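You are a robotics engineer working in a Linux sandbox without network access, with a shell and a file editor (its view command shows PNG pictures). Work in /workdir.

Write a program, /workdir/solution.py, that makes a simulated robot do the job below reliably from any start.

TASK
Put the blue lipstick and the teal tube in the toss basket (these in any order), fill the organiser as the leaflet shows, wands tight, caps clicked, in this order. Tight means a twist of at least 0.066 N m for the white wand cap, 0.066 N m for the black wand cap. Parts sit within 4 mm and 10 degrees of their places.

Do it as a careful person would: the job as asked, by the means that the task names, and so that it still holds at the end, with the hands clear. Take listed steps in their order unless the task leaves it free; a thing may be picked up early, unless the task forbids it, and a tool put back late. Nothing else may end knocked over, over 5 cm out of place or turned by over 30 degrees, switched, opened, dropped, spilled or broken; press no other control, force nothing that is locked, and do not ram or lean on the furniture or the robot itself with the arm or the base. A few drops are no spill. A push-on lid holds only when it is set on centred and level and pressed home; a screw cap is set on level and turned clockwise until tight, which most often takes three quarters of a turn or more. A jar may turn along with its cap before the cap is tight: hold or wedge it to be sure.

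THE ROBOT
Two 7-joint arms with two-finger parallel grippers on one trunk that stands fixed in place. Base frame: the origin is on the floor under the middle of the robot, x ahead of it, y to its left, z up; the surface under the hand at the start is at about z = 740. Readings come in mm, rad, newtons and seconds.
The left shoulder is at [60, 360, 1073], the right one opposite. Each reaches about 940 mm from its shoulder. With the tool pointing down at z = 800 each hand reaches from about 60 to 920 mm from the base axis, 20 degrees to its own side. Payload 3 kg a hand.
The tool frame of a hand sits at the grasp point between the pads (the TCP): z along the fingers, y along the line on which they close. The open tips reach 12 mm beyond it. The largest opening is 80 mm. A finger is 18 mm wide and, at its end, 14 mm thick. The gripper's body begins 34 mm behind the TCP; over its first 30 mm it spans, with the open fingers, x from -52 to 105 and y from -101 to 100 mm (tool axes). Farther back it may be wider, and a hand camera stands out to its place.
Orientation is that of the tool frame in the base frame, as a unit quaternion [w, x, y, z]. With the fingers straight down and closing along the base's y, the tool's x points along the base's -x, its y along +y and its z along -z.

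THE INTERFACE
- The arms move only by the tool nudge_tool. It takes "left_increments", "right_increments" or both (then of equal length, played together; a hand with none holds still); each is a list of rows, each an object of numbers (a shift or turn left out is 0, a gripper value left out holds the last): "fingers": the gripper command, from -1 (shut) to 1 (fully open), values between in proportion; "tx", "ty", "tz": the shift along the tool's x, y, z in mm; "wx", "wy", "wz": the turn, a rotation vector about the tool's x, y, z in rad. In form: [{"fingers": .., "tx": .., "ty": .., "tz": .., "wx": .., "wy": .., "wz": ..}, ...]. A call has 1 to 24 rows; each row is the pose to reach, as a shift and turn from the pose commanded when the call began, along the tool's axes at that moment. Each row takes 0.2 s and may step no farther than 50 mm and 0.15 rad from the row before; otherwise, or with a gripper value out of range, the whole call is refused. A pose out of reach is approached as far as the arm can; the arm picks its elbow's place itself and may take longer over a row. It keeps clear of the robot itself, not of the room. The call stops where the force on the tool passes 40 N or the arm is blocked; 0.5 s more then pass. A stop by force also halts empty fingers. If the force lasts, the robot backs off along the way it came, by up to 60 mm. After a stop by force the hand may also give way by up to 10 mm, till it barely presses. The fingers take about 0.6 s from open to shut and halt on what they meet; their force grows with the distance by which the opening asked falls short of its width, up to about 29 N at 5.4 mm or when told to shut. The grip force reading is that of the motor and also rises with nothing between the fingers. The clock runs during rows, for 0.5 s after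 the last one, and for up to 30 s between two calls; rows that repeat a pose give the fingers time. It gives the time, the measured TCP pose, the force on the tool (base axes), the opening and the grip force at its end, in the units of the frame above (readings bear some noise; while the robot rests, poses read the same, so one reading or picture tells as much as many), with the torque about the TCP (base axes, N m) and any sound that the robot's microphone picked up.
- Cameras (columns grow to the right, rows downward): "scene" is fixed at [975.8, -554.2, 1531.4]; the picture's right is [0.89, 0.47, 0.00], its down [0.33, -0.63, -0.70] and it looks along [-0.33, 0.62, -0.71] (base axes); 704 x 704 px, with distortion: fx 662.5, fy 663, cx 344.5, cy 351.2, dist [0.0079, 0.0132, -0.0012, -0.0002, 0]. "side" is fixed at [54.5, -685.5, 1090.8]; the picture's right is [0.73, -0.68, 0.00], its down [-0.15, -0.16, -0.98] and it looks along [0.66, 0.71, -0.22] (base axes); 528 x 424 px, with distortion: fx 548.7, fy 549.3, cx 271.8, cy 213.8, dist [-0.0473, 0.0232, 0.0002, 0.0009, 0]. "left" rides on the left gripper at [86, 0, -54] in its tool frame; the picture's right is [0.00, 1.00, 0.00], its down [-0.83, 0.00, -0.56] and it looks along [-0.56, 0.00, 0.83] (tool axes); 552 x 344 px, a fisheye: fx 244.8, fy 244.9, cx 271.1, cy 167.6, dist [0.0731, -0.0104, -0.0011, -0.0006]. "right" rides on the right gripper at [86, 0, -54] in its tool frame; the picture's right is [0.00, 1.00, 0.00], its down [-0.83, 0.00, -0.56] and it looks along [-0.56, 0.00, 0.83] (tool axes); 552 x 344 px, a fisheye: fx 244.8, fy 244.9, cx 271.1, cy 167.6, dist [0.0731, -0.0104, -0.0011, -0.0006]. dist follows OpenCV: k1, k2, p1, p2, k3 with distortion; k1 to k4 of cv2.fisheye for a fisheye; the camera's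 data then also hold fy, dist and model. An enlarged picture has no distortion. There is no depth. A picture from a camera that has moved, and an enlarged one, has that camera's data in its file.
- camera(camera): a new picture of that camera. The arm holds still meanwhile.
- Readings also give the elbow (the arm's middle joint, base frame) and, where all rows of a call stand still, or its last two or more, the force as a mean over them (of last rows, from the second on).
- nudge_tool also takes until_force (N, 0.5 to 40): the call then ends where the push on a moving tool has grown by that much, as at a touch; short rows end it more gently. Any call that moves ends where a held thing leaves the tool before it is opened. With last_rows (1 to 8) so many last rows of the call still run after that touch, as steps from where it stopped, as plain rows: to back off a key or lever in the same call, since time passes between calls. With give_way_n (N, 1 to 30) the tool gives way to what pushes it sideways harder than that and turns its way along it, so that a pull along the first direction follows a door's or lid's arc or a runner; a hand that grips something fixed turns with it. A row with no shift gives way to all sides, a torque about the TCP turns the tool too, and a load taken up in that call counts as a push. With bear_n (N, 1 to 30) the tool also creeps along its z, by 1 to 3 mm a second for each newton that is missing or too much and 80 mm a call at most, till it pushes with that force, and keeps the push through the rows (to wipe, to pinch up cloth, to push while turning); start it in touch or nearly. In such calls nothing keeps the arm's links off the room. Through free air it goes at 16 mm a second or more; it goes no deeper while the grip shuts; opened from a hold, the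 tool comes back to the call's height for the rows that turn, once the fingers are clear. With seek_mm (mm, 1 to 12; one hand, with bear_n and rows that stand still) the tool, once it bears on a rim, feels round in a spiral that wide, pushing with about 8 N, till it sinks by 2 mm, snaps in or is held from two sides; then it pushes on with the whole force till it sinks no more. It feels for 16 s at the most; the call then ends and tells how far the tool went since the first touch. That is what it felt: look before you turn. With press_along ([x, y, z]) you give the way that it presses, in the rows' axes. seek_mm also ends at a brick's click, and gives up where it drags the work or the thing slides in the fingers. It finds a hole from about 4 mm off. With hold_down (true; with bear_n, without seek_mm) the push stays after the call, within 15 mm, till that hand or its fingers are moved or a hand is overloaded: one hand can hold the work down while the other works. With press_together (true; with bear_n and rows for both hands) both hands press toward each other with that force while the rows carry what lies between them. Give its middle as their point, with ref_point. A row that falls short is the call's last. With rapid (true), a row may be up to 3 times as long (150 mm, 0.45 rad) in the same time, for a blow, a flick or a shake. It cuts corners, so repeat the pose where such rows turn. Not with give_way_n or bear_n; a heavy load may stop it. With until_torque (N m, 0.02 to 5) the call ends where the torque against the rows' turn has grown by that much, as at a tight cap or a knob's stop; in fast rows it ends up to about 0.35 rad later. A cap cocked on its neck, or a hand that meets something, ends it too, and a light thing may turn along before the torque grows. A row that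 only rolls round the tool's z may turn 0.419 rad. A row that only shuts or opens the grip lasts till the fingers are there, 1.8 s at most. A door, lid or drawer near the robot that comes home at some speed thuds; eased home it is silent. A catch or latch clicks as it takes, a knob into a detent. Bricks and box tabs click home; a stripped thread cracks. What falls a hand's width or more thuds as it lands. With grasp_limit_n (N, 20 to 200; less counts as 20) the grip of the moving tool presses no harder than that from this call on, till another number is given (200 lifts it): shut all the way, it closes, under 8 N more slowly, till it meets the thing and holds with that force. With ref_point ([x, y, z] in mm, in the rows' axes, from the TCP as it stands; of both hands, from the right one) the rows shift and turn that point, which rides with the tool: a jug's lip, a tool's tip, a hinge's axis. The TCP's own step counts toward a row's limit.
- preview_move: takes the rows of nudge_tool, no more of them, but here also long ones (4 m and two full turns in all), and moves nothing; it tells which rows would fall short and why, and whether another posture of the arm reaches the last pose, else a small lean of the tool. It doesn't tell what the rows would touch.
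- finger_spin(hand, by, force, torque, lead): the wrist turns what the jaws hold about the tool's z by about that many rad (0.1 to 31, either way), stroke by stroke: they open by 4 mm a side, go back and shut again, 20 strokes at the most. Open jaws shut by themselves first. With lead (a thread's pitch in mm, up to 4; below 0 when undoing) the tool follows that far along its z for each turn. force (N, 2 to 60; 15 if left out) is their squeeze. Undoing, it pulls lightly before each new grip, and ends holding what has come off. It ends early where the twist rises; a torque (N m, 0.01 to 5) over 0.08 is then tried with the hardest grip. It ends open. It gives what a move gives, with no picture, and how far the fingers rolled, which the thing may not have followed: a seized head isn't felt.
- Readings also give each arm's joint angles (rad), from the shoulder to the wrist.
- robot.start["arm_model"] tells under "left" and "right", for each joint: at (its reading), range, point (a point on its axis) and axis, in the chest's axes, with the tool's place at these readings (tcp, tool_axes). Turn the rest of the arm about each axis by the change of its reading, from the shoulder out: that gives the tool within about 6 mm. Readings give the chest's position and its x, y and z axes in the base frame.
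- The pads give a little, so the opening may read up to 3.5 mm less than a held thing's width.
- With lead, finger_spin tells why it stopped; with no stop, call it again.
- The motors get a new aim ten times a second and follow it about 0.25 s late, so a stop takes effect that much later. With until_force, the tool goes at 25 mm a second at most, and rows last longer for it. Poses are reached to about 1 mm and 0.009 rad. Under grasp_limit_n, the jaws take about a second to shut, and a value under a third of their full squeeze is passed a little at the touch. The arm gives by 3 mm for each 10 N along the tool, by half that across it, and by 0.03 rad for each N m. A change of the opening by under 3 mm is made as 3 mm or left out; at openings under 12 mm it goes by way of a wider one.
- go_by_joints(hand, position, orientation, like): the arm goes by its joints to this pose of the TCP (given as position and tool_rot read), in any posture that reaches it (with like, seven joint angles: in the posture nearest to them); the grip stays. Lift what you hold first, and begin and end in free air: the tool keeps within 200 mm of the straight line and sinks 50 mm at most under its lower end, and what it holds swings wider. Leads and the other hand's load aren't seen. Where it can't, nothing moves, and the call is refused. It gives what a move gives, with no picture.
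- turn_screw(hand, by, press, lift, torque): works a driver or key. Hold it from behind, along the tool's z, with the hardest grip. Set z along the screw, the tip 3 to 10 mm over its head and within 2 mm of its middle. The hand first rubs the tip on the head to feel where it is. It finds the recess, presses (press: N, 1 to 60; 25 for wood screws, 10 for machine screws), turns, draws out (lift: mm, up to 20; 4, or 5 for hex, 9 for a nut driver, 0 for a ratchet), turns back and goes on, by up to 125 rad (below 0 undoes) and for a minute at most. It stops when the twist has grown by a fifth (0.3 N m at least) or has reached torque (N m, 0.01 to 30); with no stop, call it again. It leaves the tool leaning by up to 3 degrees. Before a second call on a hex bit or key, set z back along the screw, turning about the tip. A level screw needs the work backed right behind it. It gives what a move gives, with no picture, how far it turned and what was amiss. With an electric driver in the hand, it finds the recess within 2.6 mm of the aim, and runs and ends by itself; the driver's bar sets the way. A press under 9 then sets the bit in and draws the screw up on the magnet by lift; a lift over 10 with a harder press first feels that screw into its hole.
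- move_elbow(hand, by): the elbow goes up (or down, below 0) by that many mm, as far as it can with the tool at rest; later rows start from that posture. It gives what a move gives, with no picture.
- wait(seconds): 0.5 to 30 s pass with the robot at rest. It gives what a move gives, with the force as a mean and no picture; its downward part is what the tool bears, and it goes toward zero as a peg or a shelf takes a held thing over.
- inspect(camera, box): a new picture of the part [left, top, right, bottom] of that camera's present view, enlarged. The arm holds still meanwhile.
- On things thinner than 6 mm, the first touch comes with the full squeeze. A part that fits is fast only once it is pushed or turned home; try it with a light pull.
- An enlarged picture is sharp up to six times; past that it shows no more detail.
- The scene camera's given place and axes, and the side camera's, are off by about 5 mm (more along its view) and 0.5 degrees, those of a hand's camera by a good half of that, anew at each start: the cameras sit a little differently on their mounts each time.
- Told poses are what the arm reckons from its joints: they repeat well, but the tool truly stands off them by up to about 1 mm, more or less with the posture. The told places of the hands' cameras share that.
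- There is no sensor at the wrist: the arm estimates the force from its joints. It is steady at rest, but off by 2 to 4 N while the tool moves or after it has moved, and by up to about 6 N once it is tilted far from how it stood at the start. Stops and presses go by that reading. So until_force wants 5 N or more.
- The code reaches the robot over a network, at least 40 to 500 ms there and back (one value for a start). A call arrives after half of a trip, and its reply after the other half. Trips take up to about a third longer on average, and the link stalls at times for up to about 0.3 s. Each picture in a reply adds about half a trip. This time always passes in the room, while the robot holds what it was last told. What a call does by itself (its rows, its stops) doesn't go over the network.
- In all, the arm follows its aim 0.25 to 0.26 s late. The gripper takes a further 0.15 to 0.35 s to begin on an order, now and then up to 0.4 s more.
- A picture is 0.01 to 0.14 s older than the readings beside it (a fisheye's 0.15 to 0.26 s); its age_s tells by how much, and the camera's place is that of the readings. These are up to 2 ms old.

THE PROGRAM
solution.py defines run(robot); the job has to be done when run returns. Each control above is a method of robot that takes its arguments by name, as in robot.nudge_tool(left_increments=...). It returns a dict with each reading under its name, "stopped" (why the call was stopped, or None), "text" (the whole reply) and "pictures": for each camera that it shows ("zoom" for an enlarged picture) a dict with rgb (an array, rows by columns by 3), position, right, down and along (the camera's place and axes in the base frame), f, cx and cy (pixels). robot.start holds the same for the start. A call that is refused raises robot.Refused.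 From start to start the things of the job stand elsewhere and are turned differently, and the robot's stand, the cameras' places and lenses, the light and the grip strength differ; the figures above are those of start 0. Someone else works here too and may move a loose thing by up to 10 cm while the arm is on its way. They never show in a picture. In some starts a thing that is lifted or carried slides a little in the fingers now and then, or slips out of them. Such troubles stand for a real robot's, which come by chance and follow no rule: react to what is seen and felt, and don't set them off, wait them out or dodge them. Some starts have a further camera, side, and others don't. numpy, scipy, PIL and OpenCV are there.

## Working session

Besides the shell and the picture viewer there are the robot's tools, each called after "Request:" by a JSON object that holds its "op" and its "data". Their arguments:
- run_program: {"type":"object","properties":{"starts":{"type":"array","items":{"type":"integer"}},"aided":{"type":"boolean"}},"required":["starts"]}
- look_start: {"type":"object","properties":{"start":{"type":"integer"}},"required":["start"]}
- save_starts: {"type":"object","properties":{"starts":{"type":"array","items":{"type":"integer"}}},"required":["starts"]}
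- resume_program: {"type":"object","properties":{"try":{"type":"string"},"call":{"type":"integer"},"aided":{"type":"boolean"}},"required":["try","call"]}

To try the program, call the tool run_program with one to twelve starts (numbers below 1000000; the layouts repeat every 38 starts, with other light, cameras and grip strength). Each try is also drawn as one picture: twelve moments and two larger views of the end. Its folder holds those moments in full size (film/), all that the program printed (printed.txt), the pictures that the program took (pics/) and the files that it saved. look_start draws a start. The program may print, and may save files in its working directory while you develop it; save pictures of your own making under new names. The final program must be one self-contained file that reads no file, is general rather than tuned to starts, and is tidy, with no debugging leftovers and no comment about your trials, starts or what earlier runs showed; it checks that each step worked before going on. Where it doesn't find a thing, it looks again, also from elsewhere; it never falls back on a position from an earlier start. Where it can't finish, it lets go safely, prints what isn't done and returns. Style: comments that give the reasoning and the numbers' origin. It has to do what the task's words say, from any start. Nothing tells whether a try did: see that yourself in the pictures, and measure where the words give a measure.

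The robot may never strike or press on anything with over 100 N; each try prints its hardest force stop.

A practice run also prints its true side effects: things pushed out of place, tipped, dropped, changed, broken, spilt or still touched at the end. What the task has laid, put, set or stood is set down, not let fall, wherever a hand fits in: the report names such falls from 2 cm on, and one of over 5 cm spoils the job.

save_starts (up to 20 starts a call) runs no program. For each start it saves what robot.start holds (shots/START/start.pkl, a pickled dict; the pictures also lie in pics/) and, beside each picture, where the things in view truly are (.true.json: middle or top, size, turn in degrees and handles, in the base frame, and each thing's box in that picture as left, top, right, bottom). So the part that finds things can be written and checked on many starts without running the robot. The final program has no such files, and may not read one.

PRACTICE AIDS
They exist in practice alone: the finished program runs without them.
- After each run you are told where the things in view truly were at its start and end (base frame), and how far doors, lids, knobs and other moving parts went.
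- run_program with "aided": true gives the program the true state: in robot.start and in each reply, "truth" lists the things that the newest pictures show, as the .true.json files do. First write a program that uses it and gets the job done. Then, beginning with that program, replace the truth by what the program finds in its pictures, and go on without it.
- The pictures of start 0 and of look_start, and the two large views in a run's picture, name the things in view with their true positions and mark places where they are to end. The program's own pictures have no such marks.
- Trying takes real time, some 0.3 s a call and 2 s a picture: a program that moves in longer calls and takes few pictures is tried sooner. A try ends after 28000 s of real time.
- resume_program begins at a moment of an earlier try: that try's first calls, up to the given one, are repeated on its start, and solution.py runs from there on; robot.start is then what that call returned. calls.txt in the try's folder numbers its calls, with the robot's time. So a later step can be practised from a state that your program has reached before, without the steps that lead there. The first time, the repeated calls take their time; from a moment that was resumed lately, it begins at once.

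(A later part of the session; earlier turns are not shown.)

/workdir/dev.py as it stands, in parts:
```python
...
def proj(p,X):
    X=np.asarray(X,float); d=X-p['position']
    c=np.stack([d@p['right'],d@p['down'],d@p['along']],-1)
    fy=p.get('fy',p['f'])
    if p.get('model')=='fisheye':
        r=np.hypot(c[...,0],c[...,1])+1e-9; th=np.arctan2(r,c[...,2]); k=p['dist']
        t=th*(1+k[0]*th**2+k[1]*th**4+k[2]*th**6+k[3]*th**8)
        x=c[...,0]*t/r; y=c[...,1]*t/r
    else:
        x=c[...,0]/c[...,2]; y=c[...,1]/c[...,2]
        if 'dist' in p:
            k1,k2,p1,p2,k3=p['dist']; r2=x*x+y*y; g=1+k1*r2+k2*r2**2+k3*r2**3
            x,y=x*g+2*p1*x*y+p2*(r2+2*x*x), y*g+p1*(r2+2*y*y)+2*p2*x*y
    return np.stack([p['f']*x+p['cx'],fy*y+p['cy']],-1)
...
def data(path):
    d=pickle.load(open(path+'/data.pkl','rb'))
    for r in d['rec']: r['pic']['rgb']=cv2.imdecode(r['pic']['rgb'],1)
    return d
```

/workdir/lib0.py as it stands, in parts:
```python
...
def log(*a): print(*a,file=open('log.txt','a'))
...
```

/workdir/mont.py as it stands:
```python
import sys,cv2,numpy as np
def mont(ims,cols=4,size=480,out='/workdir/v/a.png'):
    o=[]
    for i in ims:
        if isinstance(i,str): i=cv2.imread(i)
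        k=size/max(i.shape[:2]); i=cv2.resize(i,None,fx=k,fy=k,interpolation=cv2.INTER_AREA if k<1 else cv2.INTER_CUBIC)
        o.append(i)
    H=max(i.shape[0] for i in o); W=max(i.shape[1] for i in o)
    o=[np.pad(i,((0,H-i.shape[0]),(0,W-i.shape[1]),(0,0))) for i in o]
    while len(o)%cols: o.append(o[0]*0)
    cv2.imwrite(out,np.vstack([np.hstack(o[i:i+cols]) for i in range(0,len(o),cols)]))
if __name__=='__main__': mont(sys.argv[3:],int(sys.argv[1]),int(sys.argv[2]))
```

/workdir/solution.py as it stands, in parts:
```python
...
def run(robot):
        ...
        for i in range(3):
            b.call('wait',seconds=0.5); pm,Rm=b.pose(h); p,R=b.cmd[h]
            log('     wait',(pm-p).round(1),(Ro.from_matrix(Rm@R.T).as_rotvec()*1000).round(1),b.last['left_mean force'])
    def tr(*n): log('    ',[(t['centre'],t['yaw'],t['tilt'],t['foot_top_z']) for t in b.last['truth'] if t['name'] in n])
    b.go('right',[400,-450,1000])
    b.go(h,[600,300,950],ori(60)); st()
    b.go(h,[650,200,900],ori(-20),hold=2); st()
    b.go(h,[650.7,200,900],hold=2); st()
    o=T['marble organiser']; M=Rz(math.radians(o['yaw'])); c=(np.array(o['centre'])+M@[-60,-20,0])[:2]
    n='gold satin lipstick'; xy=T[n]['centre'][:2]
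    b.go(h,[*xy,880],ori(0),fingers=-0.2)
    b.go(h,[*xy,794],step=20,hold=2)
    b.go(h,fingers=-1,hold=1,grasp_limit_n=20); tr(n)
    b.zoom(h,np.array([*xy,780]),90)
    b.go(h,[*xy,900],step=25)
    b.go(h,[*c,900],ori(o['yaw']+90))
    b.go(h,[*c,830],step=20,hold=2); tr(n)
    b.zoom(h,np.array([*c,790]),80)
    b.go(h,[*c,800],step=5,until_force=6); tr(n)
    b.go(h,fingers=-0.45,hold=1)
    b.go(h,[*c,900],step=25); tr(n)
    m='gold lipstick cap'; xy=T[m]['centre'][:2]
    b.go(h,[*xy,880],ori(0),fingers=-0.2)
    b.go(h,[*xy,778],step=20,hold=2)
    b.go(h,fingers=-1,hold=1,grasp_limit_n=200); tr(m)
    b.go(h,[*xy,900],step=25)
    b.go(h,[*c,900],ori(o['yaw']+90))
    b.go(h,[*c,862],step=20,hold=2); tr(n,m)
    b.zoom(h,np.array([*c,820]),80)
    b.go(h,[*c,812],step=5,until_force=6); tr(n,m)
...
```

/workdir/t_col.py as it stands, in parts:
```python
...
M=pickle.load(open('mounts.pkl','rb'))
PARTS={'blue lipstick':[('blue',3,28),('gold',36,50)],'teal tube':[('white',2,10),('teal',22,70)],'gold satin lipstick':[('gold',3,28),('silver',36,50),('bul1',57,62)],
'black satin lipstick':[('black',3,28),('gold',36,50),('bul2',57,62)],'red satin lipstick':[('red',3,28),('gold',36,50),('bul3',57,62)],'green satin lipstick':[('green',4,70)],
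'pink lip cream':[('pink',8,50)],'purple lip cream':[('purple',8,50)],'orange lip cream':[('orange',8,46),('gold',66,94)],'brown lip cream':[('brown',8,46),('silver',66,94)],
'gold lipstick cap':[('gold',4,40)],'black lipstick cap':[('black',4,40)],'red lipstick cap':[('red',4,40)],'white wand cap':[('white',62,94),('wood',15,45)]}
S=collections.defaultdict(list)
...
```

View /workdir/v/a.png

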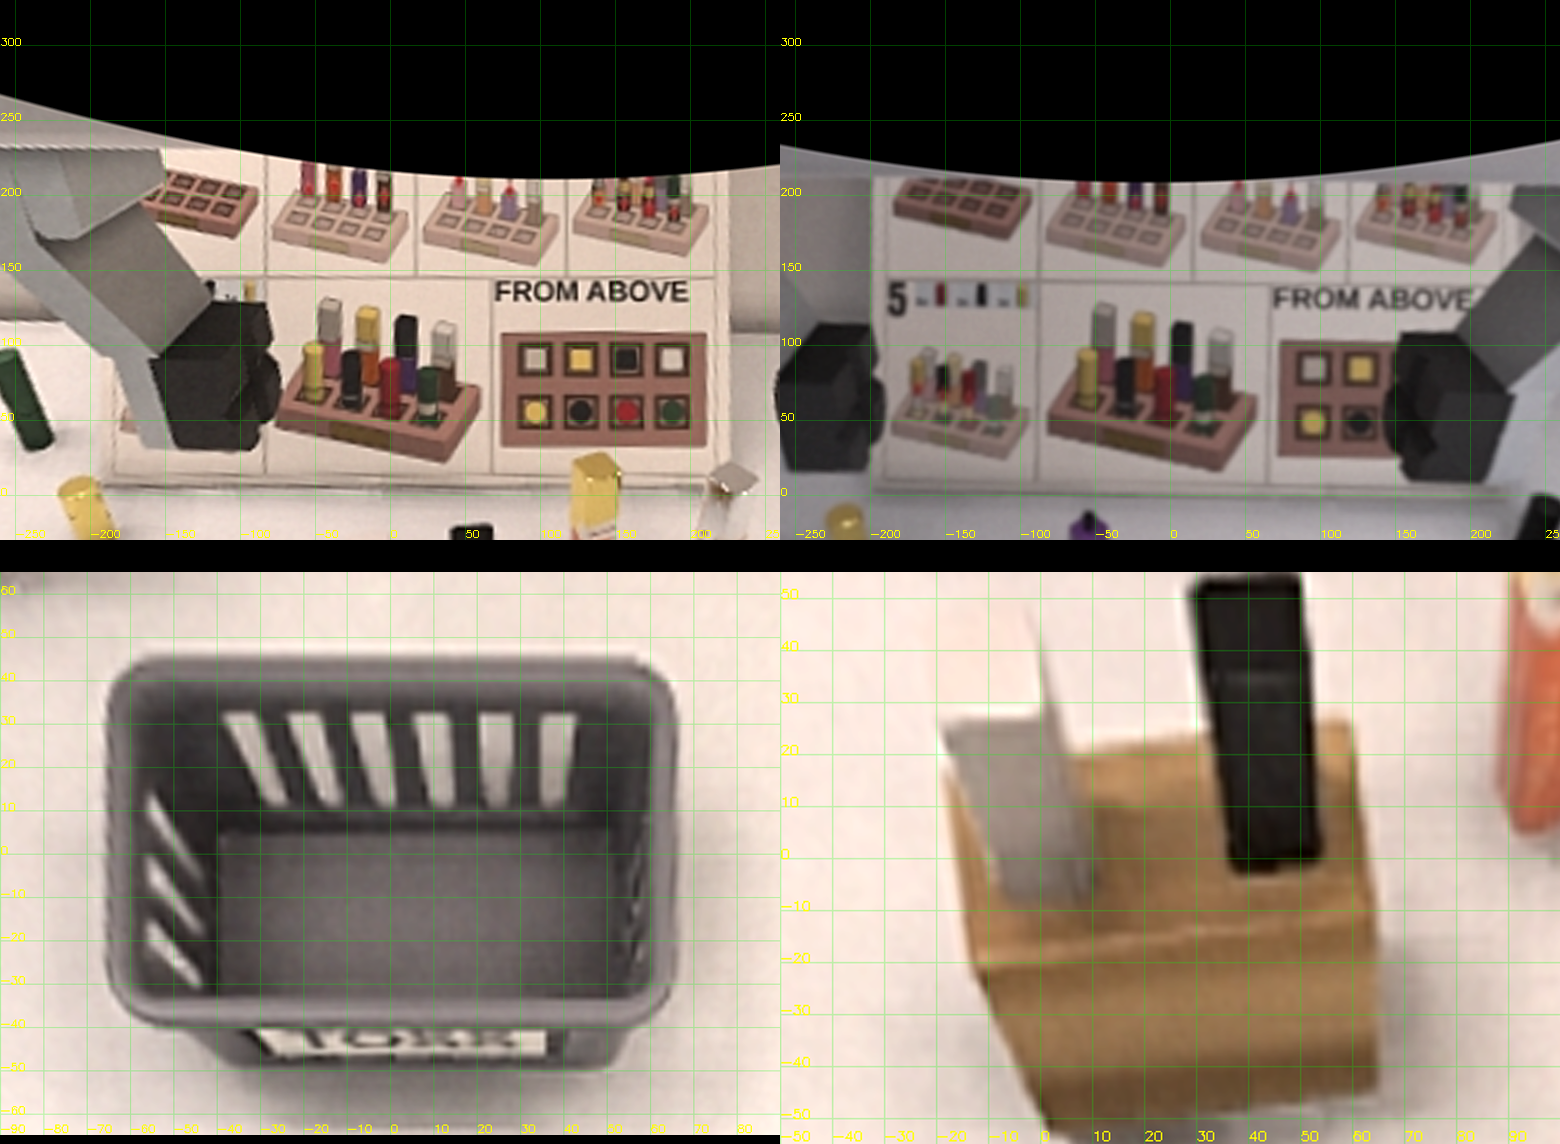

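```bash
mkdir -p /workdir/src; cd /workdir; cat > src/a_things.py <<'E'
"""Sort the lip cosmetics: toss two, and fill the organiser as its leaflet shows.

The hand cameras do all the seeing. A survey finds the things by their colours, and the gold
frames of the organiser calibrate the cameras' mounts. Before every grip and every insertion
the edges of a solid model are fitted to a close picture. A planner picks the hand, its yaw and
its tilt by reach and clearance. Things are lowered by touch, and each step is checked.

Lengths are mm and angles degrees unless said otherwise; positions are in the base frame.
"""
import itertools
import math
from collections import namedtuple

import cv2
import numpy as np
from scipy.optimize import least_squares
from scipy.spatial.transform import Rotation

TABLE = 740.0
X, Y, Z = np.eye(3)
HANDS = ('left', 'right')


class Trouble(Exception):
    """A step did not work; the text says what was seen or felt."""


def turn(axis, degrees):
    return Rotation.from_rotvec(np.asarray(axis) * math.radians(degrees)).as_matrix()


def unit(v):
    return v / (np.linalg.norm(v, axis=-1, keepdims=True) + 1e-9)


def wrap(angle, period=360):
    return (angle + period / 2) % period - period / 2


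def bearing(v):
    return math.degrees(math.atan2(v[1], v[0]))


def table_grid(xs, ys, height=0.0):
    x, y = np.meshgrid(xs, ys, indexing='ij')
    return np.stack([x, y, np.full(x.shape, TABLE + height)], -1)


# ----------------------------------------------------------------------------- the things
# A thing is a stack of parts along its own z. A part runs from height z0 to z1; its section
# is a rounded rectangle with the half sizes `foot` at z0 and `head` at z1. `rims` says
# whether its lower and upper edge can be seen. All sizes were measured in close pictures.
Part = namedtuple('Part', 'z0 z1 foot head corner rims')
# `bands` are (height, radius, colour) on its side, `grips` the heights at which the TCP may
# take it, `width` what the pads meet there, `period` the turn after which it looks the same.
Kind = namedtuple('Kind', 'parts bands grips width period')


def rod(z0, z1, radius, rims=(True, True)):
    return Part(z0, z1, (radius, radius), (radius, radius), radius, rims)


def bar(z0, z1, half, corner, rims=(True, True)):
    return Part(z0, z1, (half, half), (half, half), corner, rims)


def open_lipstick(case, sleeve, top=68):
    """Taken by its sleeve, so that the pads never touch the soft bullet."""
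    parts = [rod(0, 32, 10), rod(32, 54, 8), rod(54, top, 6.4, (False, False))]
    bands = [(8, 10, case), (24, 10, case), (44, 8, sleeve), (57, 4, 'bullet')]
    return Kind(parts, bands, (53, 50), 16, 0)


def lipstick_cap(colour):
    return Kind([rod(0, 44, 10)], [(h, 10, colour) for h in (7, 22, 38)], (39, 42), 20, 0)


def open_bottle(colour):
    """The glass is hard to see, so the model is the cream inside it, and the neck."""
    parts = [bar(2.5, 57, 8.2, 2.5), rod(57, 66, 3.6, (False, True))]
    bands = [(h, 8, colour) for h in (12, 30, 48)] + [(64, 2, 'black')]
    return Kind(parts, bands, (53, 57), 19, 90)


def sealed_bottle(colour, cap):
    parts = [bar(2.5, 52, 8.2, 2.5, (True, False)), bar(52, 60, 9.7, 2.5, (True, False)),
             bar(60, 98, 9.5, 2.5, (False, True))]
    bands = [(12, 8, colour), (26, 8, colour), (42, 8, colour), (72, 9, cap), (90, 9, cap)]
    return Kind(parts, bands, (90, 94), 19, 90)


def wand(colour):
    parts = [rod(0, 12, 1.8, (True, False)), rod(12, 46, 1.25, (False, False)), bar(46, 86, 9.5, 2.5)]
    return Kind(parts, [(54, 9, colour), (66, 9, colour), (79, 9, colour)], (80, 83), 19, 90)


KINDS = {
    'blue lipstick': open_lipstick('blue', 'gold', top=60),
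    'teal tube': Kind([rod(0, 15, 9.5, (True, False)), Part(15, 82, (9.5, 9.5), (13.5, 0.7), 9.5, (True, True))],
                      [(24, 8, 'teal'), (45, 5, 'teal'), (68, 2, 'teal')], (58,), 12, 180),
    'pink lip cream': open_bottle('pink'),
    'purple lip cream': open_bottle('purple'),
    'orange lip cream': sealed_bottle('orange', 'gold'),
    'brown lip cream': sealed_bottle('brown', 'silver'),
    'white wand cap': wand('white'),
    'black wand cap': wand('black'),
    'gold lipstick': open_lipstick('gold', 'silver'),
    'black lipstick': open_lipstick('black', 'gold'),
    'red lipstick': open_lipstick('red', 'gold'),
    'green lipstick': Kind([rod(0, 76, 10)], [(h, 10, 'green') for h in (8, 20, 52, 68)], (70, 74), 20, 0),
    'gold cap': lipstick_cap('gold'),
    'black cap': lipstick_cap('black'),
    'red cap': lipstick_cap('red'),
    'organiser': Kind([Part(0, 30, (90, 50), (90, 50), 2, (True, True))], [], (), 0, 360),
    'basket': Kind([Part(0, 54, (56, 33), (66, 42.5), 13, (True, True))], [], (), 0, 180),
    'stand': Kind([Part(0, 58, (39, 18), (39, 18), 1, (True, True))], [], (), 0, 360),
}

# The leaflet, read from the organiser's front (the side marked KEEP, its -y): the cell of each
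# thing in the organiser's frame, and what goes on what.
CELLS = {'pink lip cream': (-60, 26), 'orange lip cream': (-20, 26),
         'purple lip cream': (20, 26), 'brown lip cream': (60, 26),
         'gold lipstick': (-60, -20), 'black lipstick': (-20, -20),
         'red lipstick': (20, -20), 'green lipstick': (60, -20)}
WANDS = {'white wand cap': 'pink lip cream', 'black wand cap': 'purple lip cream'}
CAPS = {'gold cap': 'gold lipstick', 'black cap': 'black lipstick', 'red cap': 'red lipstick'}
TOSS = ('blue lipstick', 'teal tube')
LOOSE = (*TOSS, *CELLS, *CAPS)
CELL_FLOOR = 10.0    # above the organiser's underside
FRAME_HALF = 13.6    # from a cell's middle to the middle of the 2 mm gold line round it
WAND_HOLES = {'white wand cap': (-22.5, 0, 12), 'black wand cap': (22.5, 0, 12)}  # tips in the stand


def section(half, corner, count):
    """Evenly spaced points round a rounded rectangle."""
    corner = min(corner, *half)
    angles = (np.arange(65) + 0.5) * math.pi / 32
    ring = np.stack([np.cos(angles), np.sin(angles)], 1)
    ring = np.sign(ring) * (np.array(half) - corner) + corner * ring
    run = np.r_[0, np.cumsum(np.linalg.norm(np.diff(ring, axis=0), axis=1))]
    at = np.arange(count) * run[-1] / count
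    return np.stack([np.interp(at, run, ring[:, 0]), np.interp(at, run, ring[:, 1])], 1)


class Body:
    """A thing at a place: `foot` is the middle of its underside, `axes` holds its x, y, z."""

    def __init__(self, name, foot, axes=np.eye(3)):
        self.name, self.kind = name, KINDS[name]
        self.foot, self.axes = np.array(foot, float), np.array(axes, float)
        self.height = self.kind.parts[-1].z1
        self.yaw = bearing(self.axes[:, 0])
        self.lean = math.degrees(math.acos(np.clip(self.axes[2, 2], -1, 1)))

    def point(self, local):
        return self.foot + np.asarray(local, float) @ self.axes.T

    def local(self, points):
        return (np.asarray(points, float) - self.foot) @ self.axes

    def moved(self, shift=np.zeros(3), rotation=np.eye(3), pivot=None):
        pivot = self.foot if pivot is None else pivot
        return Body(self.name, pivot + rotation @ (self.foot - pivot) + shift, rotation @ self.axes)

    def distance(self, points):
        """From its surface, below zero inside."""
        p = self.local(points)
        nearest = np.inf
        for part in self.kind.parts:
            share = np.clip((p[..., 2:] - part.z0) / (part.z1 - part.z0), 0, 1)
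            half = np.array(part.foot) * (1 - share) + np.array(part.head) * share
            corner = np.minimum(part.corner, half.min(-1))
            q = np.abs(p[..., :2]) - half + corner[..., None]
            side = np.linalg.norm(np.maximum(q, 0), axis=-1) + np.minimum(q.max(-1), 0) - corner
            end = np.maximum(part.z0 - p[..., 2], p[..., 2] - part.z1)
            outside = np.hypot(np.maximum(side, 0), np.maximum(end, 0))
            nearest = np.minimum(nearest, outside + np.minimum(np.maximum(side, end), 0))
        return nearest

    def hides(self, points, eye):
        """Which of the points it hides from the eye: each ray is walked where it passes near."""
        size = math.hypot(self.height / 2, max(math.hypot(*p.head) for p in self.kind.parts))
        rays, middle = unit(eye - points), self.point((0, 0, self.height / 2))
        along = ((middle - points) * rays).sum(1)
        near = np.linalg.norm(points + along[:, None] * rays - middle, axis=1) < size
        steps = np.maximum(along[near, None] + np.linspace(-size, size, 60), 1.0)
        hidden = np.zeros(len(points), bool)
        hidden[near] = (self.distance(points[near, None] + steps[..., None] * rays[near, None]) < -0.2).any(1)
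        return hidden

    def edges(self, eye):
        """Points on its rims and on its outline as seen from the eye, and their tangents."""
        points, tangents = [], []
        if self.name == 'organiser':
            for cell, side, along in itertools.product(CELLS.values(), (X, Y, -X, -Y), range(-9, 10, 3)):
                tangents.append(np.cross(Z, side))
                points.append(np.r_[cell, self.height] + FRAME_HALF * side + along * tangents[-1])
            return self.point(points), np.array(tangents) @ self.axes.T
        view = self.local(eye)[:2]
        for part in self.kind.parts:
            ends = []
            for z, half, shown in zip((part.z0, part.z1), (part.foot, part.head), part.rims):
                ring = np.c_[section(half, part.corner, 192), np.full(192, z)]
                sight = ring[:, :2] - view
                aside = np.arctan2(sight[:, 0] * view[1] - sight[:, 1] * view[0], -sight @ view)
                ends.append(ring[[aside.argmin(), aside.argmax()]])
                if shown:
                    every = 6 if max(half) > 5 else 12
                    points += list(ring[::every])
                    tangents += list(unit(np.roll(ring, -1, 0) - np.roll(ring, 1, 0))[::every])
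            for low, high in zip(*ends):
                for share in np.linspace(0, 1, int((part.z1 - part.z0) / 2.5) + 3)[1:-1]:
                    points.append(low + share * (high - low))
                    tangents.append(unit(high - low))
        points, tangents = self.point(points), np.array(tangents) @ self.axes.T
        seen = ~self.hides(points, eye)
        return points[seen], tangents[seen]

    def skin(self):
        """Points on its surface, some 5 mm apart, for clearance checks. Bottles get their glass."""
        points = []
        for part in self.kind.parts:
            for share in np.linspace(0, 1, int((part.z1 - part.z0) / 8) + 2):
                half = np.array(part.foot) * (1 - share) + np.array(part.head) * share
                half = np.maximum(half, 9.5) if 'cream' in self.name and half[0] > 5 else half
                ring = section(half, part.corner, max(12, int(half.sum() * 0.8)))
                points += [(*p, part.z0 + share * (part.z1 - part.z0)) for p in ring]
        return self.point(points)


def hand_boxes(gap):
    """The hand as boxes (low corner, high corner) in tool axes: the sizes given for it, made
    finer from pictures of one hand taken by the other. The first six are the fingers."""
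    finger = [((-9, 0, -5), (9, 14, 12)), ((-10, 0, -14), (10, 20, -5)), ((-11, 0, -34), (11, 27, -14))]
    boxes = [np.array(box) + Y * gap / 2 for box in finger]
    boxes += [np.sort(box * (1, -1, 1), axis=0) for box in boxes]
    boxes += [((-21, -101, -50), (21, 101, -34)), ((-26, -101, -75), (26, 101, -50)),
              ((-33, -101, -105), (33, 101, -75)),                                   # body
              ((-52, -25, -80), (-20, 25, -41)),                                     # box on its back
              ((76, -17, -85), (106, 17, -47)), ((20, -13, -102), (90, 13, -66)),    # camera, stalk
              ((-62, -62, -280), (62, 62, -100))]                                    # wrist
    return np.array(boxes, float)
E
cat > src/b_see.py <<'E'


# ----------------------------------------------------------------------------- pictures
# Colours as (lightness, red - green, blue - green), in natural logs of the ratio to the white
# table, which cancels the light and the camera's cast. The values are medians of the things.
COLOURS = {'red': (-1.0, 0.78, 0.07), 'pink': (-0.5, 0.49, 0.19), 'purple': (-0.78, 0.25, 0.38),
           'blue': (-1.0, -0.16, 0.51), 'teal': (-0.6, -0.47, 0.08), 'green': (-1.2, -0.21, -0.19),
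           'gold': (-0.3, 0.10, -0.46), 'wood': (-0.62, 0.18, -0.31), 'orange': (-0.62, 0.47, -0.26),
           'brown': (-0.8, 0.21, -0.08), 'marble': (-0.15, 0.19, -0.03), 'bullet': (-0.85, 0.6, 0.08),
           'black': (-1.6, 0, 0), 'grey': (-0.8, 0, 0.02), 'silver': (-0.3, 0.03, -0.03),
           'white': (-0.3, 0.02, -0.03), 'table': (0, 0, 0)}
PALE = ('white', 'silver')  # these can't be told from the table


class View:
    """A picture of a hand camera. `tool` is the hand's (position, axes, gap) at that moment,
    `white` the table's colour in this camera, `mount` the correction of the camera's place."""

    def __init__(self, picture, tool, white, mount):
        self.picture, self.tool, self.white = picture, tool, white
        self.rgb = picture['rgb'].astype(np.float32) / white.astype(np.float32)
        self.remount(mount)
        self.usable = self._usable()
        logs = np.log(cv2.GaussianBlur(self.rgb, (0, 0), 0.7) * 150 + 10)
        self.red, self.blue = logs[..., 0] - logs[..., 1], logs[..., 2] - logs[..., 1]
        # Exposure and shadows change, so lightness is counted from the table in this picture.
        light = logs.mean(2)
        neutral = (np.hypot(self.red, self.blue) < 0.1) & (self.usable > 0)
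        self.light = light - (np.percentile(light[neutral], 65) if neutral.mean() > 0.15 else math.log(140))
        self.maps = {}

    def remount(self, mount):
        """`mount`: a shift (mm) and a turn (mrad) of the camera, in its own axes."""
        told = np.array([self.picture[key] for key in ('right', 'down', 'along')])
        self.eye = self.picture['position'] + mount[:3] @ told
        self.axes = Rotation.from_rotvec(mount[3:] / 1000).as_matrix() @ told

    def project(self, points):
        p, c = self.picture, (np.asarray(points, float) - self.eye) @ self.axes.T
        if p.get('model') == 'fisheye':
            radius = np.hypot(c[..., 0], c[..., 1]) + 1e-9
            angle = np.minimum(np.arctan2(radius, c[..., 2]), 1.5)
            scale = angle * np.polyval([*p['dist'][::-1], 1], angle * angle) / radius
        else:
            scale = 1 / np.maximum(c[..., 2], 1e-3)
        return c[..., :2] * scale[..., None] * (p['f'], p.get('fy', p['f'])) + (p['cx'], p['cy'])

    def _usable(self):
        """1 where the picture shows the room: not the hand itself, nor the lens's dark rim."""
        rows, columns = self.rgb.shape[:2]
        mask = np.ones((rows, columns), np.uint8)
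        position, axes, gap = self.tool
        lattice = np.array(list(itertools.product((0, 0.5, 1), repeat=3)))
        for low, high in hand_boxes(gap)[:7]:
            pixels = self.project(position + (low - 0.7 + lattice * (high - low + 1.4)) @ axes.T)
            cv2.fillConvexPoly(mask, cv2.convexHull(np.clip(pixels, -9999, 9999).astype(np.int32)), 0)
        if self.picture.get('model') == 'fisheye':
            v, u = np.ogrid[:rows, :columns]
            mask[np.hypot(u - self.picture['cx'], v - self.picture['cy']) > 1.08 * self.picture['f']] = 0
        return mask.astype(np.float32)

    @staticmethod
    def read(image, pixels):
        """The image at these pixels, zero outside it."""
        flat = np.asarray(pixels, np.float32).reshape(-1, 2)
        padded = np.resize(flat, (-(-len(flat) // 512), 512, 2))  # remap wants a small rectangle
        values = cv2.remap(image, padded, None, cv2.INTER_LINEAR).reshape(-1, *image.shape[2:])
        return values[:len(flat)].reshape(pixels.shape[:-1] + image.shape[2:])

    def sample(self, image, points):
        return self.read(image, self.project(points))

    def shows(self, points):
        return self.sample(self.usable, points) > 0.99

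    def colour(self, name):
        """How well each pixel matches a colour, 0 to 1. Shade, gloss and blur change lightness
        and saturation much more than hue, so the tolerance is narrow only across the hue."""
        if name not in self.maps:
            light, red, blue = COLOURS[name]
            strength, dl = math.hypot(red, blue), self.light - light
            if strength > 0.1:
                along = (self.red * red + self.blue * blue) / strength - strength
                across = (self.red * blue - self.blue * red) / strength
                spread = 0.03 + 0.09 * strength * (2 if name == 'bullet' else 1)
                miss = (along / (0.3 * strength)) ** 2 + (across / spread) ** 2 + (dl / 0.35) ** 2
            else:
                dl = {'black': np.maximum(dl, 0), 'table': np.minimum(dl, 0)}.get(name, dl)
                spread = 0.05 if name in ('table', 'grey') else 0.1
                miss = ((self.red - red) ** 2 + (self.blue - blue) ** 2) / spread ** 2 + (dl / 0.33) ** 2
            self.maps[name] = np.exp(-miss / 2).astype(np.float32)
        return self.maps[name]

    def gold(self):
        """Yellowness, in which the organiser's frames stand out from both marble and holes."""
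        if 'yellowness' not in self.maps:
            self.maps['yellowness'] = np.clip(-self.blue, 0, 0.5) * self.usable
        return self.maps['yellowness']

    def profiles(self, points, tangents, reach, gold):
        """Edge strength (0 to 1) along the normal of each model edge, out to `reach` mm.
        Returns it with the pixels, the normals and the scale in pixels a mm."""
        pixels = self.project(points)
        along = unit(self.project(points + 0.1 * tangents) - pixels)
        normals = along[:, ::-1] * (1, -1)
        scale = self.picture['f'] / np.median(np.linalg.norm(points - self.eye, axis=1))
        half = int(reach * scale) + 2
        line = pixels[:, None] + np.arange(-half - 3, half + 4)[:, None] * normals[:, None]
        if 'smooth' not in self.maps:
            self.maps['smooth'] = cv2.GaussianBlur(self.rgb, (0, 0), 0.8)
        image = self.gold() if gold else self.maps['smooth']
        values = sum(self.read(image, line + aside * along[:, None]) for aside in (-1.5, 0, 1.5)) / 3
        if gold:
            strength = np.maximum(values[:, 3:-3] - (values[:, :-6] + values[:, 6:]) / 2, 0) / 0.06
        else:
            step = values[:, 4:-2] - values[:, 2:-4]
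            grey = step.mean(2)
            level = (values[:, 4:-2] + values[:, 2:-4]).mean(2) / 2
            level = cv2.blur(level, (9, 1)) + 0.3
            strength = np.sqrt(grey ** 2 + 2 * ((step - grey[..., None]) ** 2).sum(2)) / level / 0.06
        return strength / (1 + strength) * (self.read(self.usable, line[:, 3:-3]) > 0.99), pixels, normals, scale


# ----------------------------------------------------------------------------- fitting edges
Fit = namedtuple('Fit', 'body quality matches')
# How a fit may move a body. It searches the plane of the first two columns of `frame` and turns
# about the third; `slack` is the expected error of its 3 shifts (mm) and 3 turns (degrees).
Freedom = namedtuple('Freedom', 'frame pivot slack')


def visible_edges(view, body, others):
    points, tangents = body.edges(view.eye)
    keep = view.shows(points)
    for other in others:
        keep &= ~other.hides(points, view.eye)
    return points[keep], tangents[keep]


def edge_rates(view, points, pixels, normals, freedom):
    """How many pixels each edge moves along its normal for a mm, or a degree, of each freedom."""
    moves = [np.broadcast_to(axis, points.shape) for axis in freedom.frame.T]
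    moves += [np.cross(axis, points - freedom.pivot) * math.pi / 180 for axis in freedom.frame.T]
    return np.stack([((view.project(points + 0.1 * m) - pixels) * normals).sum(1) * 10 for m in moves], 1)


def search_edges(views, body, others, freedom, reach):
    """The shift within `reach` that lays the most model edges on edges of the pictures."""
    steps = np.linspace(-reach, reach, 2 * int(min(reach / 0.4, 20)) + 1)
    shifts = np.array(list(itertools.product(steps, steps)))
    total, count = np.zeros(len(shifts)), 0
    for view in views:
        points, tangents = visible_edges(view, body, others)
        if len(points) < 8:
            continue
        strength, pixels, normals, scale = view.profiles(points, tangents, 1.5 * reach + 1, body.name == 'organiser')
        strength = cv2.dilate(strength, np.ones((1, 2 * int(scale * (steps[1] - steps[0]) * 0.6) + 1)))
        strength -= strength.mean(1, keepdims=True)  # an edge in a busy place proves little
        offsets = edge_rates(view, points, pixels, normals, freedom)[:, :2] @ shifts.T
        index = np.clip(np.rint(offsets).astype(int) + strength.shape[1] // 2, 0, strength.shape[1] - 1)
        total += np.take_along_axis(strength, index, 1).sum(0)
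        count += len(points)
    return total.max() / (count + 10), body.moved(freedom.frame[:, :2] @ shifts[total.argmax()])


def refine_edges(views, body, others, freedom, windows=(1.2, 0.8, 0.5, 0.4)):
    """Robust least squares on the nearest edges, in ever narrower windows (mm)."""
    done, fit = np.zeros(6), Fit(body, 0.0, [])
    for window in windows:
        rates, misses, weights, matches = [], [], [], []
        for view in views:
            points, tangents = visible_edges(view, body, others)
            if len(points) < 8:
                continue
            strength, pixels, normals, scale = view.profiles(points, tangents, 2 * window, body.name == 'organiser')
            offsets = np.arange(1, strength.shape[1] - 1) - strength.shape[1] // 2
            before, at, after = strength[:, :-2], strength[:, 1:-1], strength[:, 2:]
            peaks = at * (at >= before) * (at > after) * np.exp(-(offsets / max(window * scale, 1.2)) ** 2 / 2)
            pick = np.arange(len(peaks)), peaks.argmax(1)
            bend = np.minimum(before[pick] - 2 * at[pick] + after[pick], -1e-6)
            found = offsets[pick[1]] + np.clip((before[pick] - after[pick]) / bend / 2, -0.5, 0.5)
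            rates.append(edge_rates(view, points, pixels, normals, freedom) / scale)
            misses.append(found / scale)
            weights.append(np.clip(peaks[pick] * 2.5 - 0.5, 0, 1))
            matches.append((view, body.local(points), pixels + found[:, None] * normals, normals / scale, weights[-1]))
        if not rates:
            break
        rates, misses, weights = map(np.concatenate, (rates, misses, weights))
        prior, step = np.diag(1 / np.square(freedom.slack)), np.zeros(6)
        for _ in range(4):
            w = weights / (1 + ((misses - rates @ step) / (window / 2)) ** 2) / 0.4 ** 2
            step = np.linalg.solve(rates.T @ (w[:, None] * rates) + prior, rates.T @ (w * misses) - prior @ done)
        done += step
        rotation = Rotation.from_rotvec(freedom.frame @ np.radians(step[3:])).as_matrix()
        body = body.moved(freedom.frame @ step[:3], rotation, freedom.pivot)
        fit = Fit(body, weights.sum() / (len(weights) + 10), matches)
    return fit


def fit_edges(views, body, others, freedom, reach, turns=(0,)):
    """Search, then refine. `quality` is the share of the model's edges that were found."""
    others = [o for o in others if o.name != body.name and np.linalg.norm(o.foot - body.foot) < 200]
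    starts = [body.moved(rotation=turn(freedom.frame[:, 2], t), pivot=freedom.pivot) for t in turns]
    found = sorted((search_edges(views, start, others, freedom, reach) for start in starts), key=lambda f: -f[0])
    return max((refine_edges(views, start, others, freedom) for _, start in found[:2]), key=lambda f: f.quality)


def fit_standing(views, body, others, reach, yaw_known=False):
    """For an upright thing. Its height is known, up to the arm's own error of under 1 mm."""
    period = body.kind.period
    turns = (0,) if not period else (-4, 0, 4) if yaw_known else np.arange(0, period, 9)
    slack = (20, 20, 0.1, 0.01, 0.01, 20 if period else 0.01)
    return fit_edges(views, body, others, Freedom(np.eye(3), body.foot, slack), reach, turns)


# ----------------------------------------------------------------------------- finding by colour
def likeness(views, name, feet, axis=Z):
    """For each of the feet, how much the pictures look as if that thing were there with its z
    along `axis`, 0 to 1: its colour bands must be where they belong, and stop at its outline."""
    kind = KINDS[name]
    first, last = kind.bands[0], kind.bands[-1]
    total, weight = np.zeros(len(feet)), np.zeros(len(feet))
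    for view in views:
        sight = view.eye - (feet + 30 * axis)
        facing = unit(sight - np.outer(sight @ axis, axis))
        aside = np.cross(axis, facing)
        match, shown = 0, np.ones(len(feet), bool)
        for height, radius, colour in kind.bands:
            pixels = view.project(feet + height * axis + radius * facing)
            match += np.log(0.04 + view.read(view.colour(colour), pixels))
            shown &= view.read(view.usable, pixels) > 0.99
        match = np.exp(match / len(kind.bands)) - 0.04
        beyond = [(first[2], (first[0] + 8) * axis + side * 17 * aside) for side in (-1, 1)]
        beyond += [(first[2], -8 * axis + 13 * facing), (last[2], (kind.parts[-1].z1 + 8) * axis - 13 * facing)]
        for colour, offset in beyond:
            if colour not in PALE:
                match *= 1 - 0.6 * view.sample(view.colour(colour), feet + offset)
        # A view counts for more when it is near and shows the thing from the side.
        worth = shown * (unit(sight) * facing).sum(1) * (300 / np.linalg.norm(sight, axis=1)) ** 2
        total += worth * match
        weight += worth
    return total / (weight + 0.2)
E
cat > build.py <<'E'
import glob,sys
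src=''.join(open(f).read() for f in sorted(glob.glob('/workdir/src/[a-y]_*.py')))
open('/workdir/sol.py','w').write(src)
if len(sys.argv)>1:
    open('/workdir/solution.py','w').write(src+(open('/workdir/src/'+sys.argv[1]).read() if sys.argv[1]!='final' else ''))
E
python build.py
cat > off.py <<'E'
import sys,time,pickle,glob,numpy as np,cv2
import sol; from sol import *
from dev import data,truth,loadpic
from mont import mont
np.set_printoptions(precision=2,suppress=True,linewidth=200)
def tname(n): return {'gold cap':'gold lipstick cap','black cap':'black lipstick cap','red cap':'red lipstick cap','gold lipstick':'gold satin lipstick','black lipstick':'black satin lipstick','red lipstick':'red satin lipstick','green lipstick':'green satin lipstick','organiser':'marble organiser','basket':'toss basket'}.get(n,n)
def tbodies(T):
    B={}
    for n in KINDS:
        t=T.get(tname(n))
        if t: B[n]=Body(n,[*(t.get('centre') or t['top'])[:2],t['foot_top_z'][0] if 'foot_top_z' in t else 740],turn(Z,t['yaw']))
    return B
def overlay(v,bodies,others=(),k=1,flip=True):
    im=cv2.convertScaleAbs(cv2.resize(v.picture['rgb'][...,::-1],None,fx=k,fy=k,interpolation=cv2.INTER_CUBIC),alpha=1.25)
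    for b,c in zip(bodies,[(0,255,0),(255,128,0),(0,0,255),(255,0,255)]*9):
        p,t=visible_edges(v,b,[o for o in others if o.name!=b.name])
        for q in v.project(p): cv2.circle(im,tuple(np.rint(((q+.5)*k-.5)*8).astype(int)),8,c,-1,cv2.LINE_AA,3)
    return im[::-1,::-1].copy() if flip else im
def oldviews(f):
    M=pickle.load(open('mounts.pkl','rb')); d=data(f); W={}
    for h in HANDS:
        W[h]=np.median(np.concatenate([r['pic']['rgb'][60:220:4,100:450:4].reshape(-1,3) for r in d['rec'] if r['kind']=='survey' and r['hand']==h]),0)
    for r in d['rec']: r['v']=View(r['pic'],(*r['pose'],80),W[r['hand']],M[f,r['hand']])
    return d
E
cat > t2.py <<'E'
from off import *
inv={tname(n):n for n in KINDS}; res={}; ims={}
for f in sorted(glob.glob('runs/011*')):
    if f[-2:] in('45','62','66','54'): continue
    d=oldviews(f); B=tbodies(d['T'])
    for r in d['rec']:
        if r['kind']=='close':
            n=inv[r['name']]; b=B[n]; t0=time.time()
            F=fit_standing([r['v']],Body(n,b.foot+[2,-2,0]),[o for o in B.values() if o.name not in('basket',)],6)
            rad=unit((b.foot-r['v'].eye)*[1,1,0]); e=F.body.foot-b.foot
            res.setdefault(n,[]).append((e@rad,e@np.cross(Z,rad),wrap(F.body.yaw-b.yaw,b.kind.period) if b.kind.period else 0,F.quality,time.time()-t0))
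            ims.setdefault(n,overlay(r['v'],[F.body])[60:460,126:426])
for n,v in res.items():
    v=np.array(v); print('%-17s'%n,'rad',v[:,0].round(1),'lat',v[:,1].round(1),'yaw',v[:,2].round(0),'q',v[:,3].min().round(2),v[:,3].mean().round(2),'t',v[:,4].mean().round(2))
mont(list(ims.values()),5,440)
E
export OMP_NUM_THREADS=1; python t2.py
```

```text
black cap         rad [-0.3  1.1 -1.9 -0.8  0.4 -0.3] lat [-0.5  0.4  1.2  0.4  0.6  1.1] yaw [0. 0. 0. 0. 0. 0.] q 0.47 0.65 t 0.02
blue lipstick     rad [ 1.9  2.4  1.2  1.2 -0. ] lat [-0.9  0.8  0.3 -0.4  0. ] yaw [0. 0. 0. 0. 0.] q 0.7 0.73 t 0.05
gold lipstick     rad [ 0.9  0.2 -0.8 -0.1  1.  -0.4  0.2  0.2] lat [-0.7  1.8 -0.3  0.3 -0.5 -1.4  1.  -0.1] yaw [0. 0. 0. 0. 0. 0. 0. 0.] q 0.68 0.74 t 0.05
red lipstick      rad [-0.5  0.6  2.1  0.7  0.3 -1.3  0.4 -0.1] lat [ 0.1  1.1 -2.   1.  -1.1 -0.6 -0.3  0.1] yaw [0. 0. 0. 0. 0. 0. 0. 0.] q 0.67 0.72 t 0.05
green lipstick    rad [-0.6 -0.8 -0.7 -0.9 -0.  -0.7] lat [-0.5  1.5  0.8 -2.   0.4  0.5] yaw [0. 0. 0. 0. 0. 0.] q 0.67 0.75 t 0.03
purple lip cream  rad [-0.3  0.8 -0.3  1.5 -1.3] lat [-0.1  1.7  0.4  0.   0.7] yaw [-2.  3. -4. -1.  1.] q 0.59 0.64 t 0.13
gold cap          rad [ 2.4  0.5  0.3 -0.9 -0.8  0.1] lat [ 0.2  0.7  1.2 -0.4 -0.  -0.2] yaw [0. 0. 0. 0. 0. 0.] q 0.67 0.75 t 0.02
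red cap           rad [-1.1 -0.8 -0.9 -0.1 -0.3] lat [-1.   0.6 -0.   0.3 -0.1] yaw [0. 0. 0. 0. 0.] q 0.64 0.73 t 0.02
white wand cap    rad [-1.6  1.7  1.   0.8  0.9 -2.2 -1.9 -1.1] lat [ 0.  -1.   0.2 -0.2  0.7 -1.  -1.9  0.9] yaw [-5.  1. -1.  1.  3.  2.  2.  4.] q 0.41 0.45 t 0.17
pink lip cream    rad [-1.  -1.3  0.5 -0.1 -1.2] lat [ 1.9 -0.7  1.1  0.5 -0.3] yaw [ -3. -10.  -4.   3.  -5.] q 0.6 0.65 t 0.12
brown lip cream   rad [ 0.8 -1.5  0.9 -1.2] lat [ 1.4  0.7 -0.6  1.5] yaw [-3.  7. -9. -7.] q 0.51 0.59 t 0.21
teal tube         rad [0.9 0.8 2.1 1.6 2.1 1.5] lat [ 0.1  0.8  0.4 -0.8 -0.4  0.2] yaw [ 6.  2.  1. -1.  0.  0.] q 0.42 0.52 t 0.23
orange lip cream  rad [-0.6 -0.9  1.4  0.4] lat [1.3 0.7 1.2 1.6] yaw [-0.  4. -6. -1.] q 0.61 0.65 t 0.21
black lipstick    rad [ 0.9 -0.1  0.7  0.6] lat [-1.7 -0.9 -0.3  0.4] yaw [0. 0. 0. 0.] q 0.67 0.7 t 0.05
```

View /workdir/v/a.png

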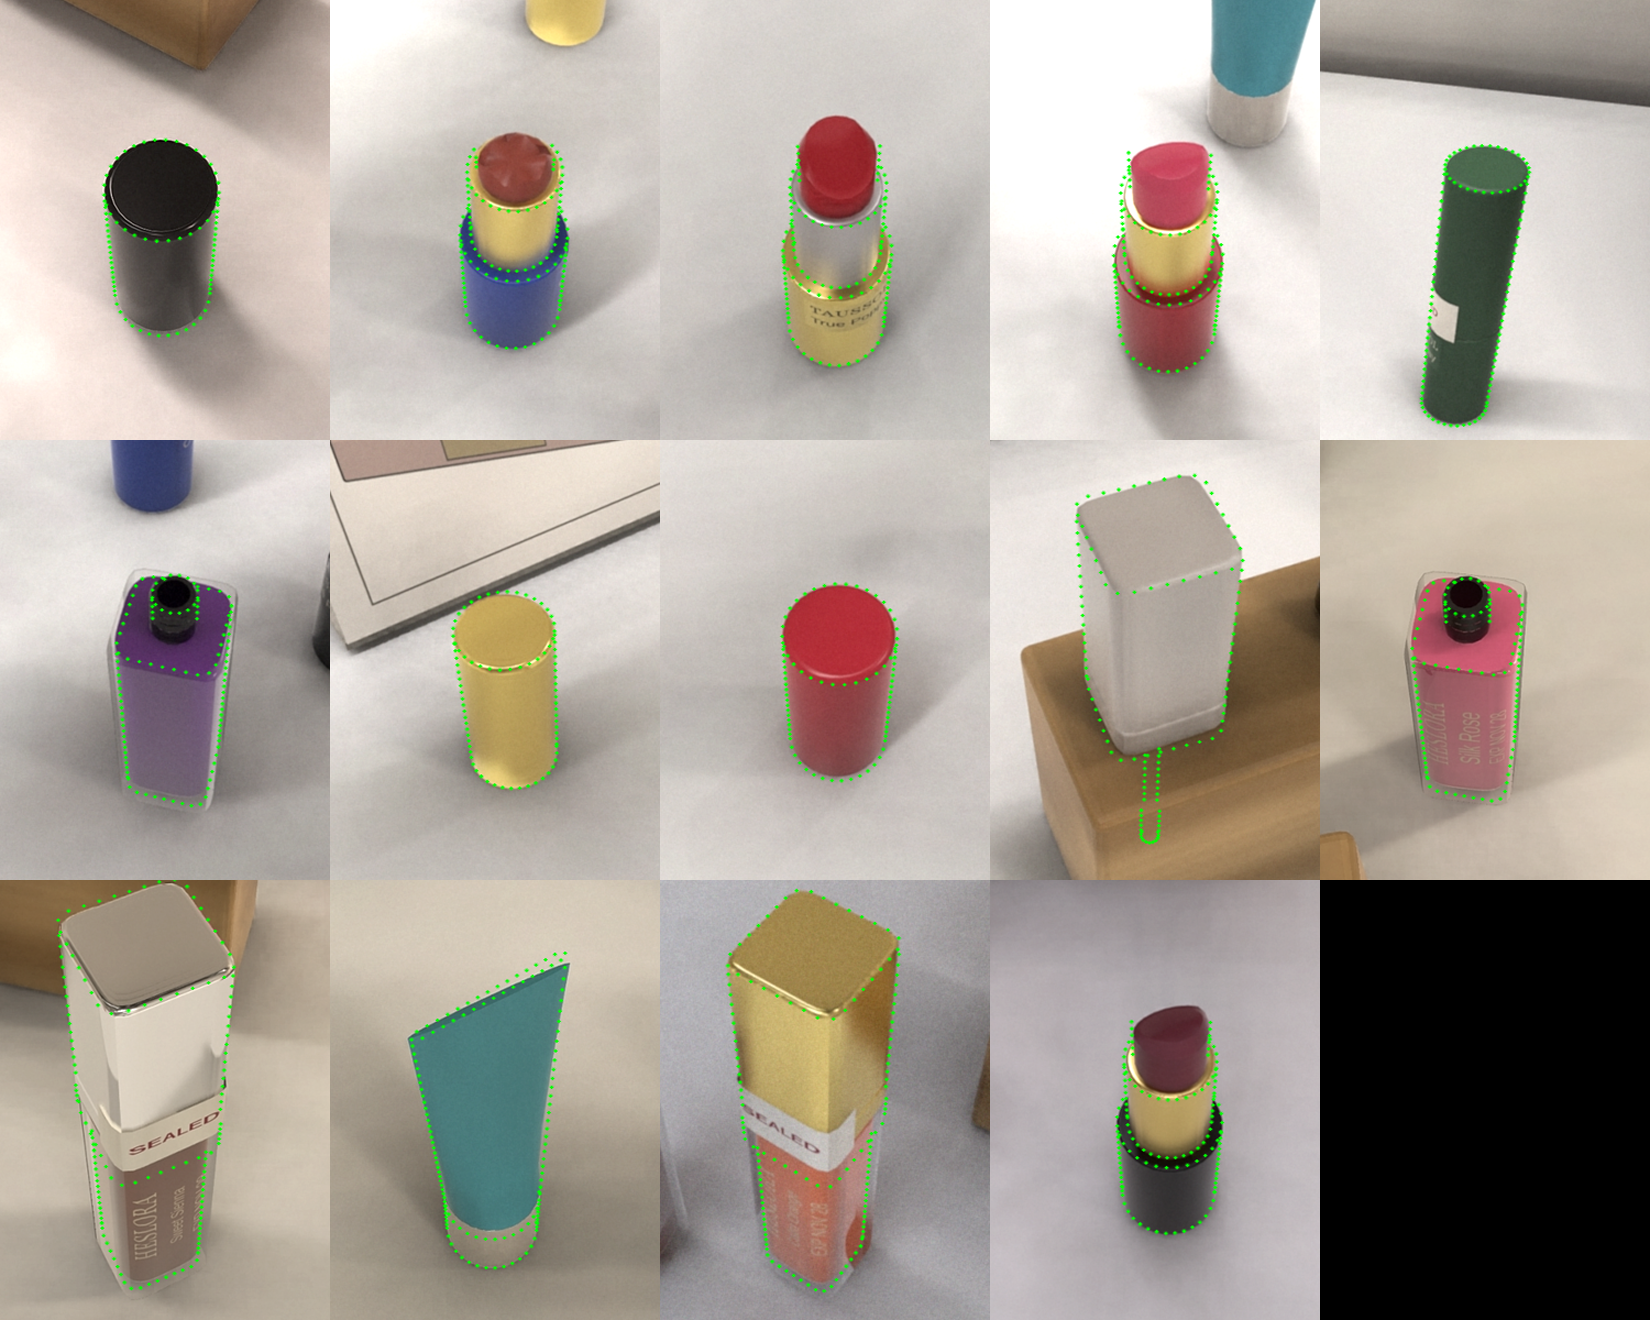

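```bash
cd /workdir; export OMP_NUM_THREADS=1; cat > t3.py <<'E'
from off import *
res={}
G=table_grid(np.arange(350,1020,4.),np.arange(-450,680,4.)).reshape(-1,3)
for f in sorted(glob.glob('runs/011*')):
    d=oldviews(f); B=tbodies(d['T']); V=[r['v'] for r in d['rec'] if r['kind']=='survey']; t0=time.time()
    t=np.array([v.sample(v.colour('table'),G+8*Z) for v in V]); s=np.array([v.shows(G+8*Z) for v in V])
    g=G[((t<.4)&s).sum(0)>.5*s.sum(0)]
    g=g[B['organiser'].distance(g+5*Z)>8]
    for n in LOOSE:
        L=likeness(V,n,g); dd=np.linalg.norm(g-B[n].foot,axis=1); i=np.argmax(L*(dd<12)); j=np.argmax(L*(dd>20))
        near=min(B,key=lambda m:np.linalg.norm(B[m].foot-g[j]))
        res.setdefault(n,[]).append('%2d/%2d(%d%s)'%(100*L[i],100*L[j],dd[i],'' if L[j]<.5*L[i] else ' '+(near if np.linalg.norm(B[near].foot-g[j])<25 else '%d,%d'%tuple(g[j][:2]))))
    print(f,len(g),round(time.time()-t0,1),end='; ')
print()
for n,v in res.items(): print('%-16s'%n,' '.join(v))
E
python t3.py
```

```text
runs/011_start40 6130 0.7; runs/011_start43 9683 0.9; runs/011_start45 7609 0.7; runs/011_start46 6461 0.6; runs/011_start54 6026 0.6; runs/011_start60 7428 0.6; runs/011_start62 7461 0.6; runs/011_start66 6889 0.5; runs/011_start67 6609 0.6; runs/011_start71 7702 0.6; runs/011_start72 7175 0.6; runs/011_start74 9881 0.7; 
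blue lipstick    49/11(6) 42/ 9(4) 40/ 9(3) 44/10(5) 46/10(3) 52/ 9(2) 45/10(1) 39/ 9(3) 42/11(1) 60/10(3) 47/11(3) 42/10(3)
teal tube        71/19(2) 71/ 2(3) 69/15(4) 77/22(5) 76/22(3) 71/13(1) 67/27(1) 60/18(8) 73/19(0) 82/25(3) 71/12(1) 75/ 3(1)
pink lip cream   34/19(5 730,590) 15/19(3 682,494) 33/15(2) 32/21(2 726,642) 24/18(2 726,638) 35/18(1 726,542) 29/20(6 726,538) 31/17(5 726,534) 31/19(3 726,590) 30/20(1 726,542) 32/16(3 726,542) 38/20(3 678,490)
orange lip cream 49/16(8) 66/15(5) 61/17(5) 49/ 9(2) 61/ 6(8) 53/20(8) 39/16(6) 56/ 9(9) 60/ 6(4) 58/ 9(7) 45/20(9) 40/15(5)
purple lip cream 33/ 6(2) 24/10(5) 10/ 7(8 890,-34) 36/11(4) 20/ 3(5) 35/ 9(1) 28/ 3(1) 27/ 6(2) 25/ 5(1) 18/10(5 purple lip cream) 26/14(7 purple lip cream) 30/13(3)
brown lip cream  63/36(8 966,-2) 53/38(6 926,-58) 55/44(5 994,90) 53/49(2 970,110) 58/35(2 982,146) 63/49(6 970,30) 51/39(5 974,-222) 56/40(1 994,-186) 58/42(2 946,-150) 57/34(8 950,62) 47/34(3 982,-182) 43/44(3 854,-102)
gold lipstick    60/15(1) 51/14(2) 63/14(4) 62/15(3) 64/17(3) 67/16(3) 53/12(3) 59/12(6) 64/15(4) 68/12(4) 60/13(6) 65/14(3)
black lipstick   59/13(4) 43/11(1) 49/12(3) 52/10(3) 54/10(2) 58/14(1) 49/11(3) 48/ 8(4) 53/11(1) 56/13(4) 46/12(3) 52/13(1)
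red lipstick     59/17(1) 52/16(2) 52/13(4) 55/17(1) 56/13(3) 36/19(4 red cap) 59/17(3) 48/15(2) 59/20(0) 55/18(2) 53/16(5) 46/14(2)
green lipstick   70/24(5) 62/ 8(5) 58/12(4) 67/32(4) 54/15(2) 74/ 8(2) 63/ 7(5) 60/14(4) 45/18(5) 72/12(0) 69/16(2) 54/12(2)
gold cap         80/30(4) 43/35(6 gold lipstick) 75/31(2) 71/31(7) 76/34(1) 64/38(3 gold lipstick) 74/34(4) 58/32(6 gold lipstick) 83/36(1) 53/36(3 gold lipstick) 72/36(2) 78/32(1)
black cap        77/38(2 742,-318) 64/47(4 694,-422) 72/27(4) 52/27(5 818,-198) 58/22(1) 85/34(2) 61/35(2 746,670) 48/32(7 750,670) 67/33(2) 80/38(1) 69/37(3 746,-374) 79/32(3)
red cap          73/25(6) 71/27(2) 63/31(2) 68/32(6) 72/34(1) 71/22(3) 68/24(4) 65/20(1) 67/25(4) 70/23(5) 68/21(3) 61/24(5)
```

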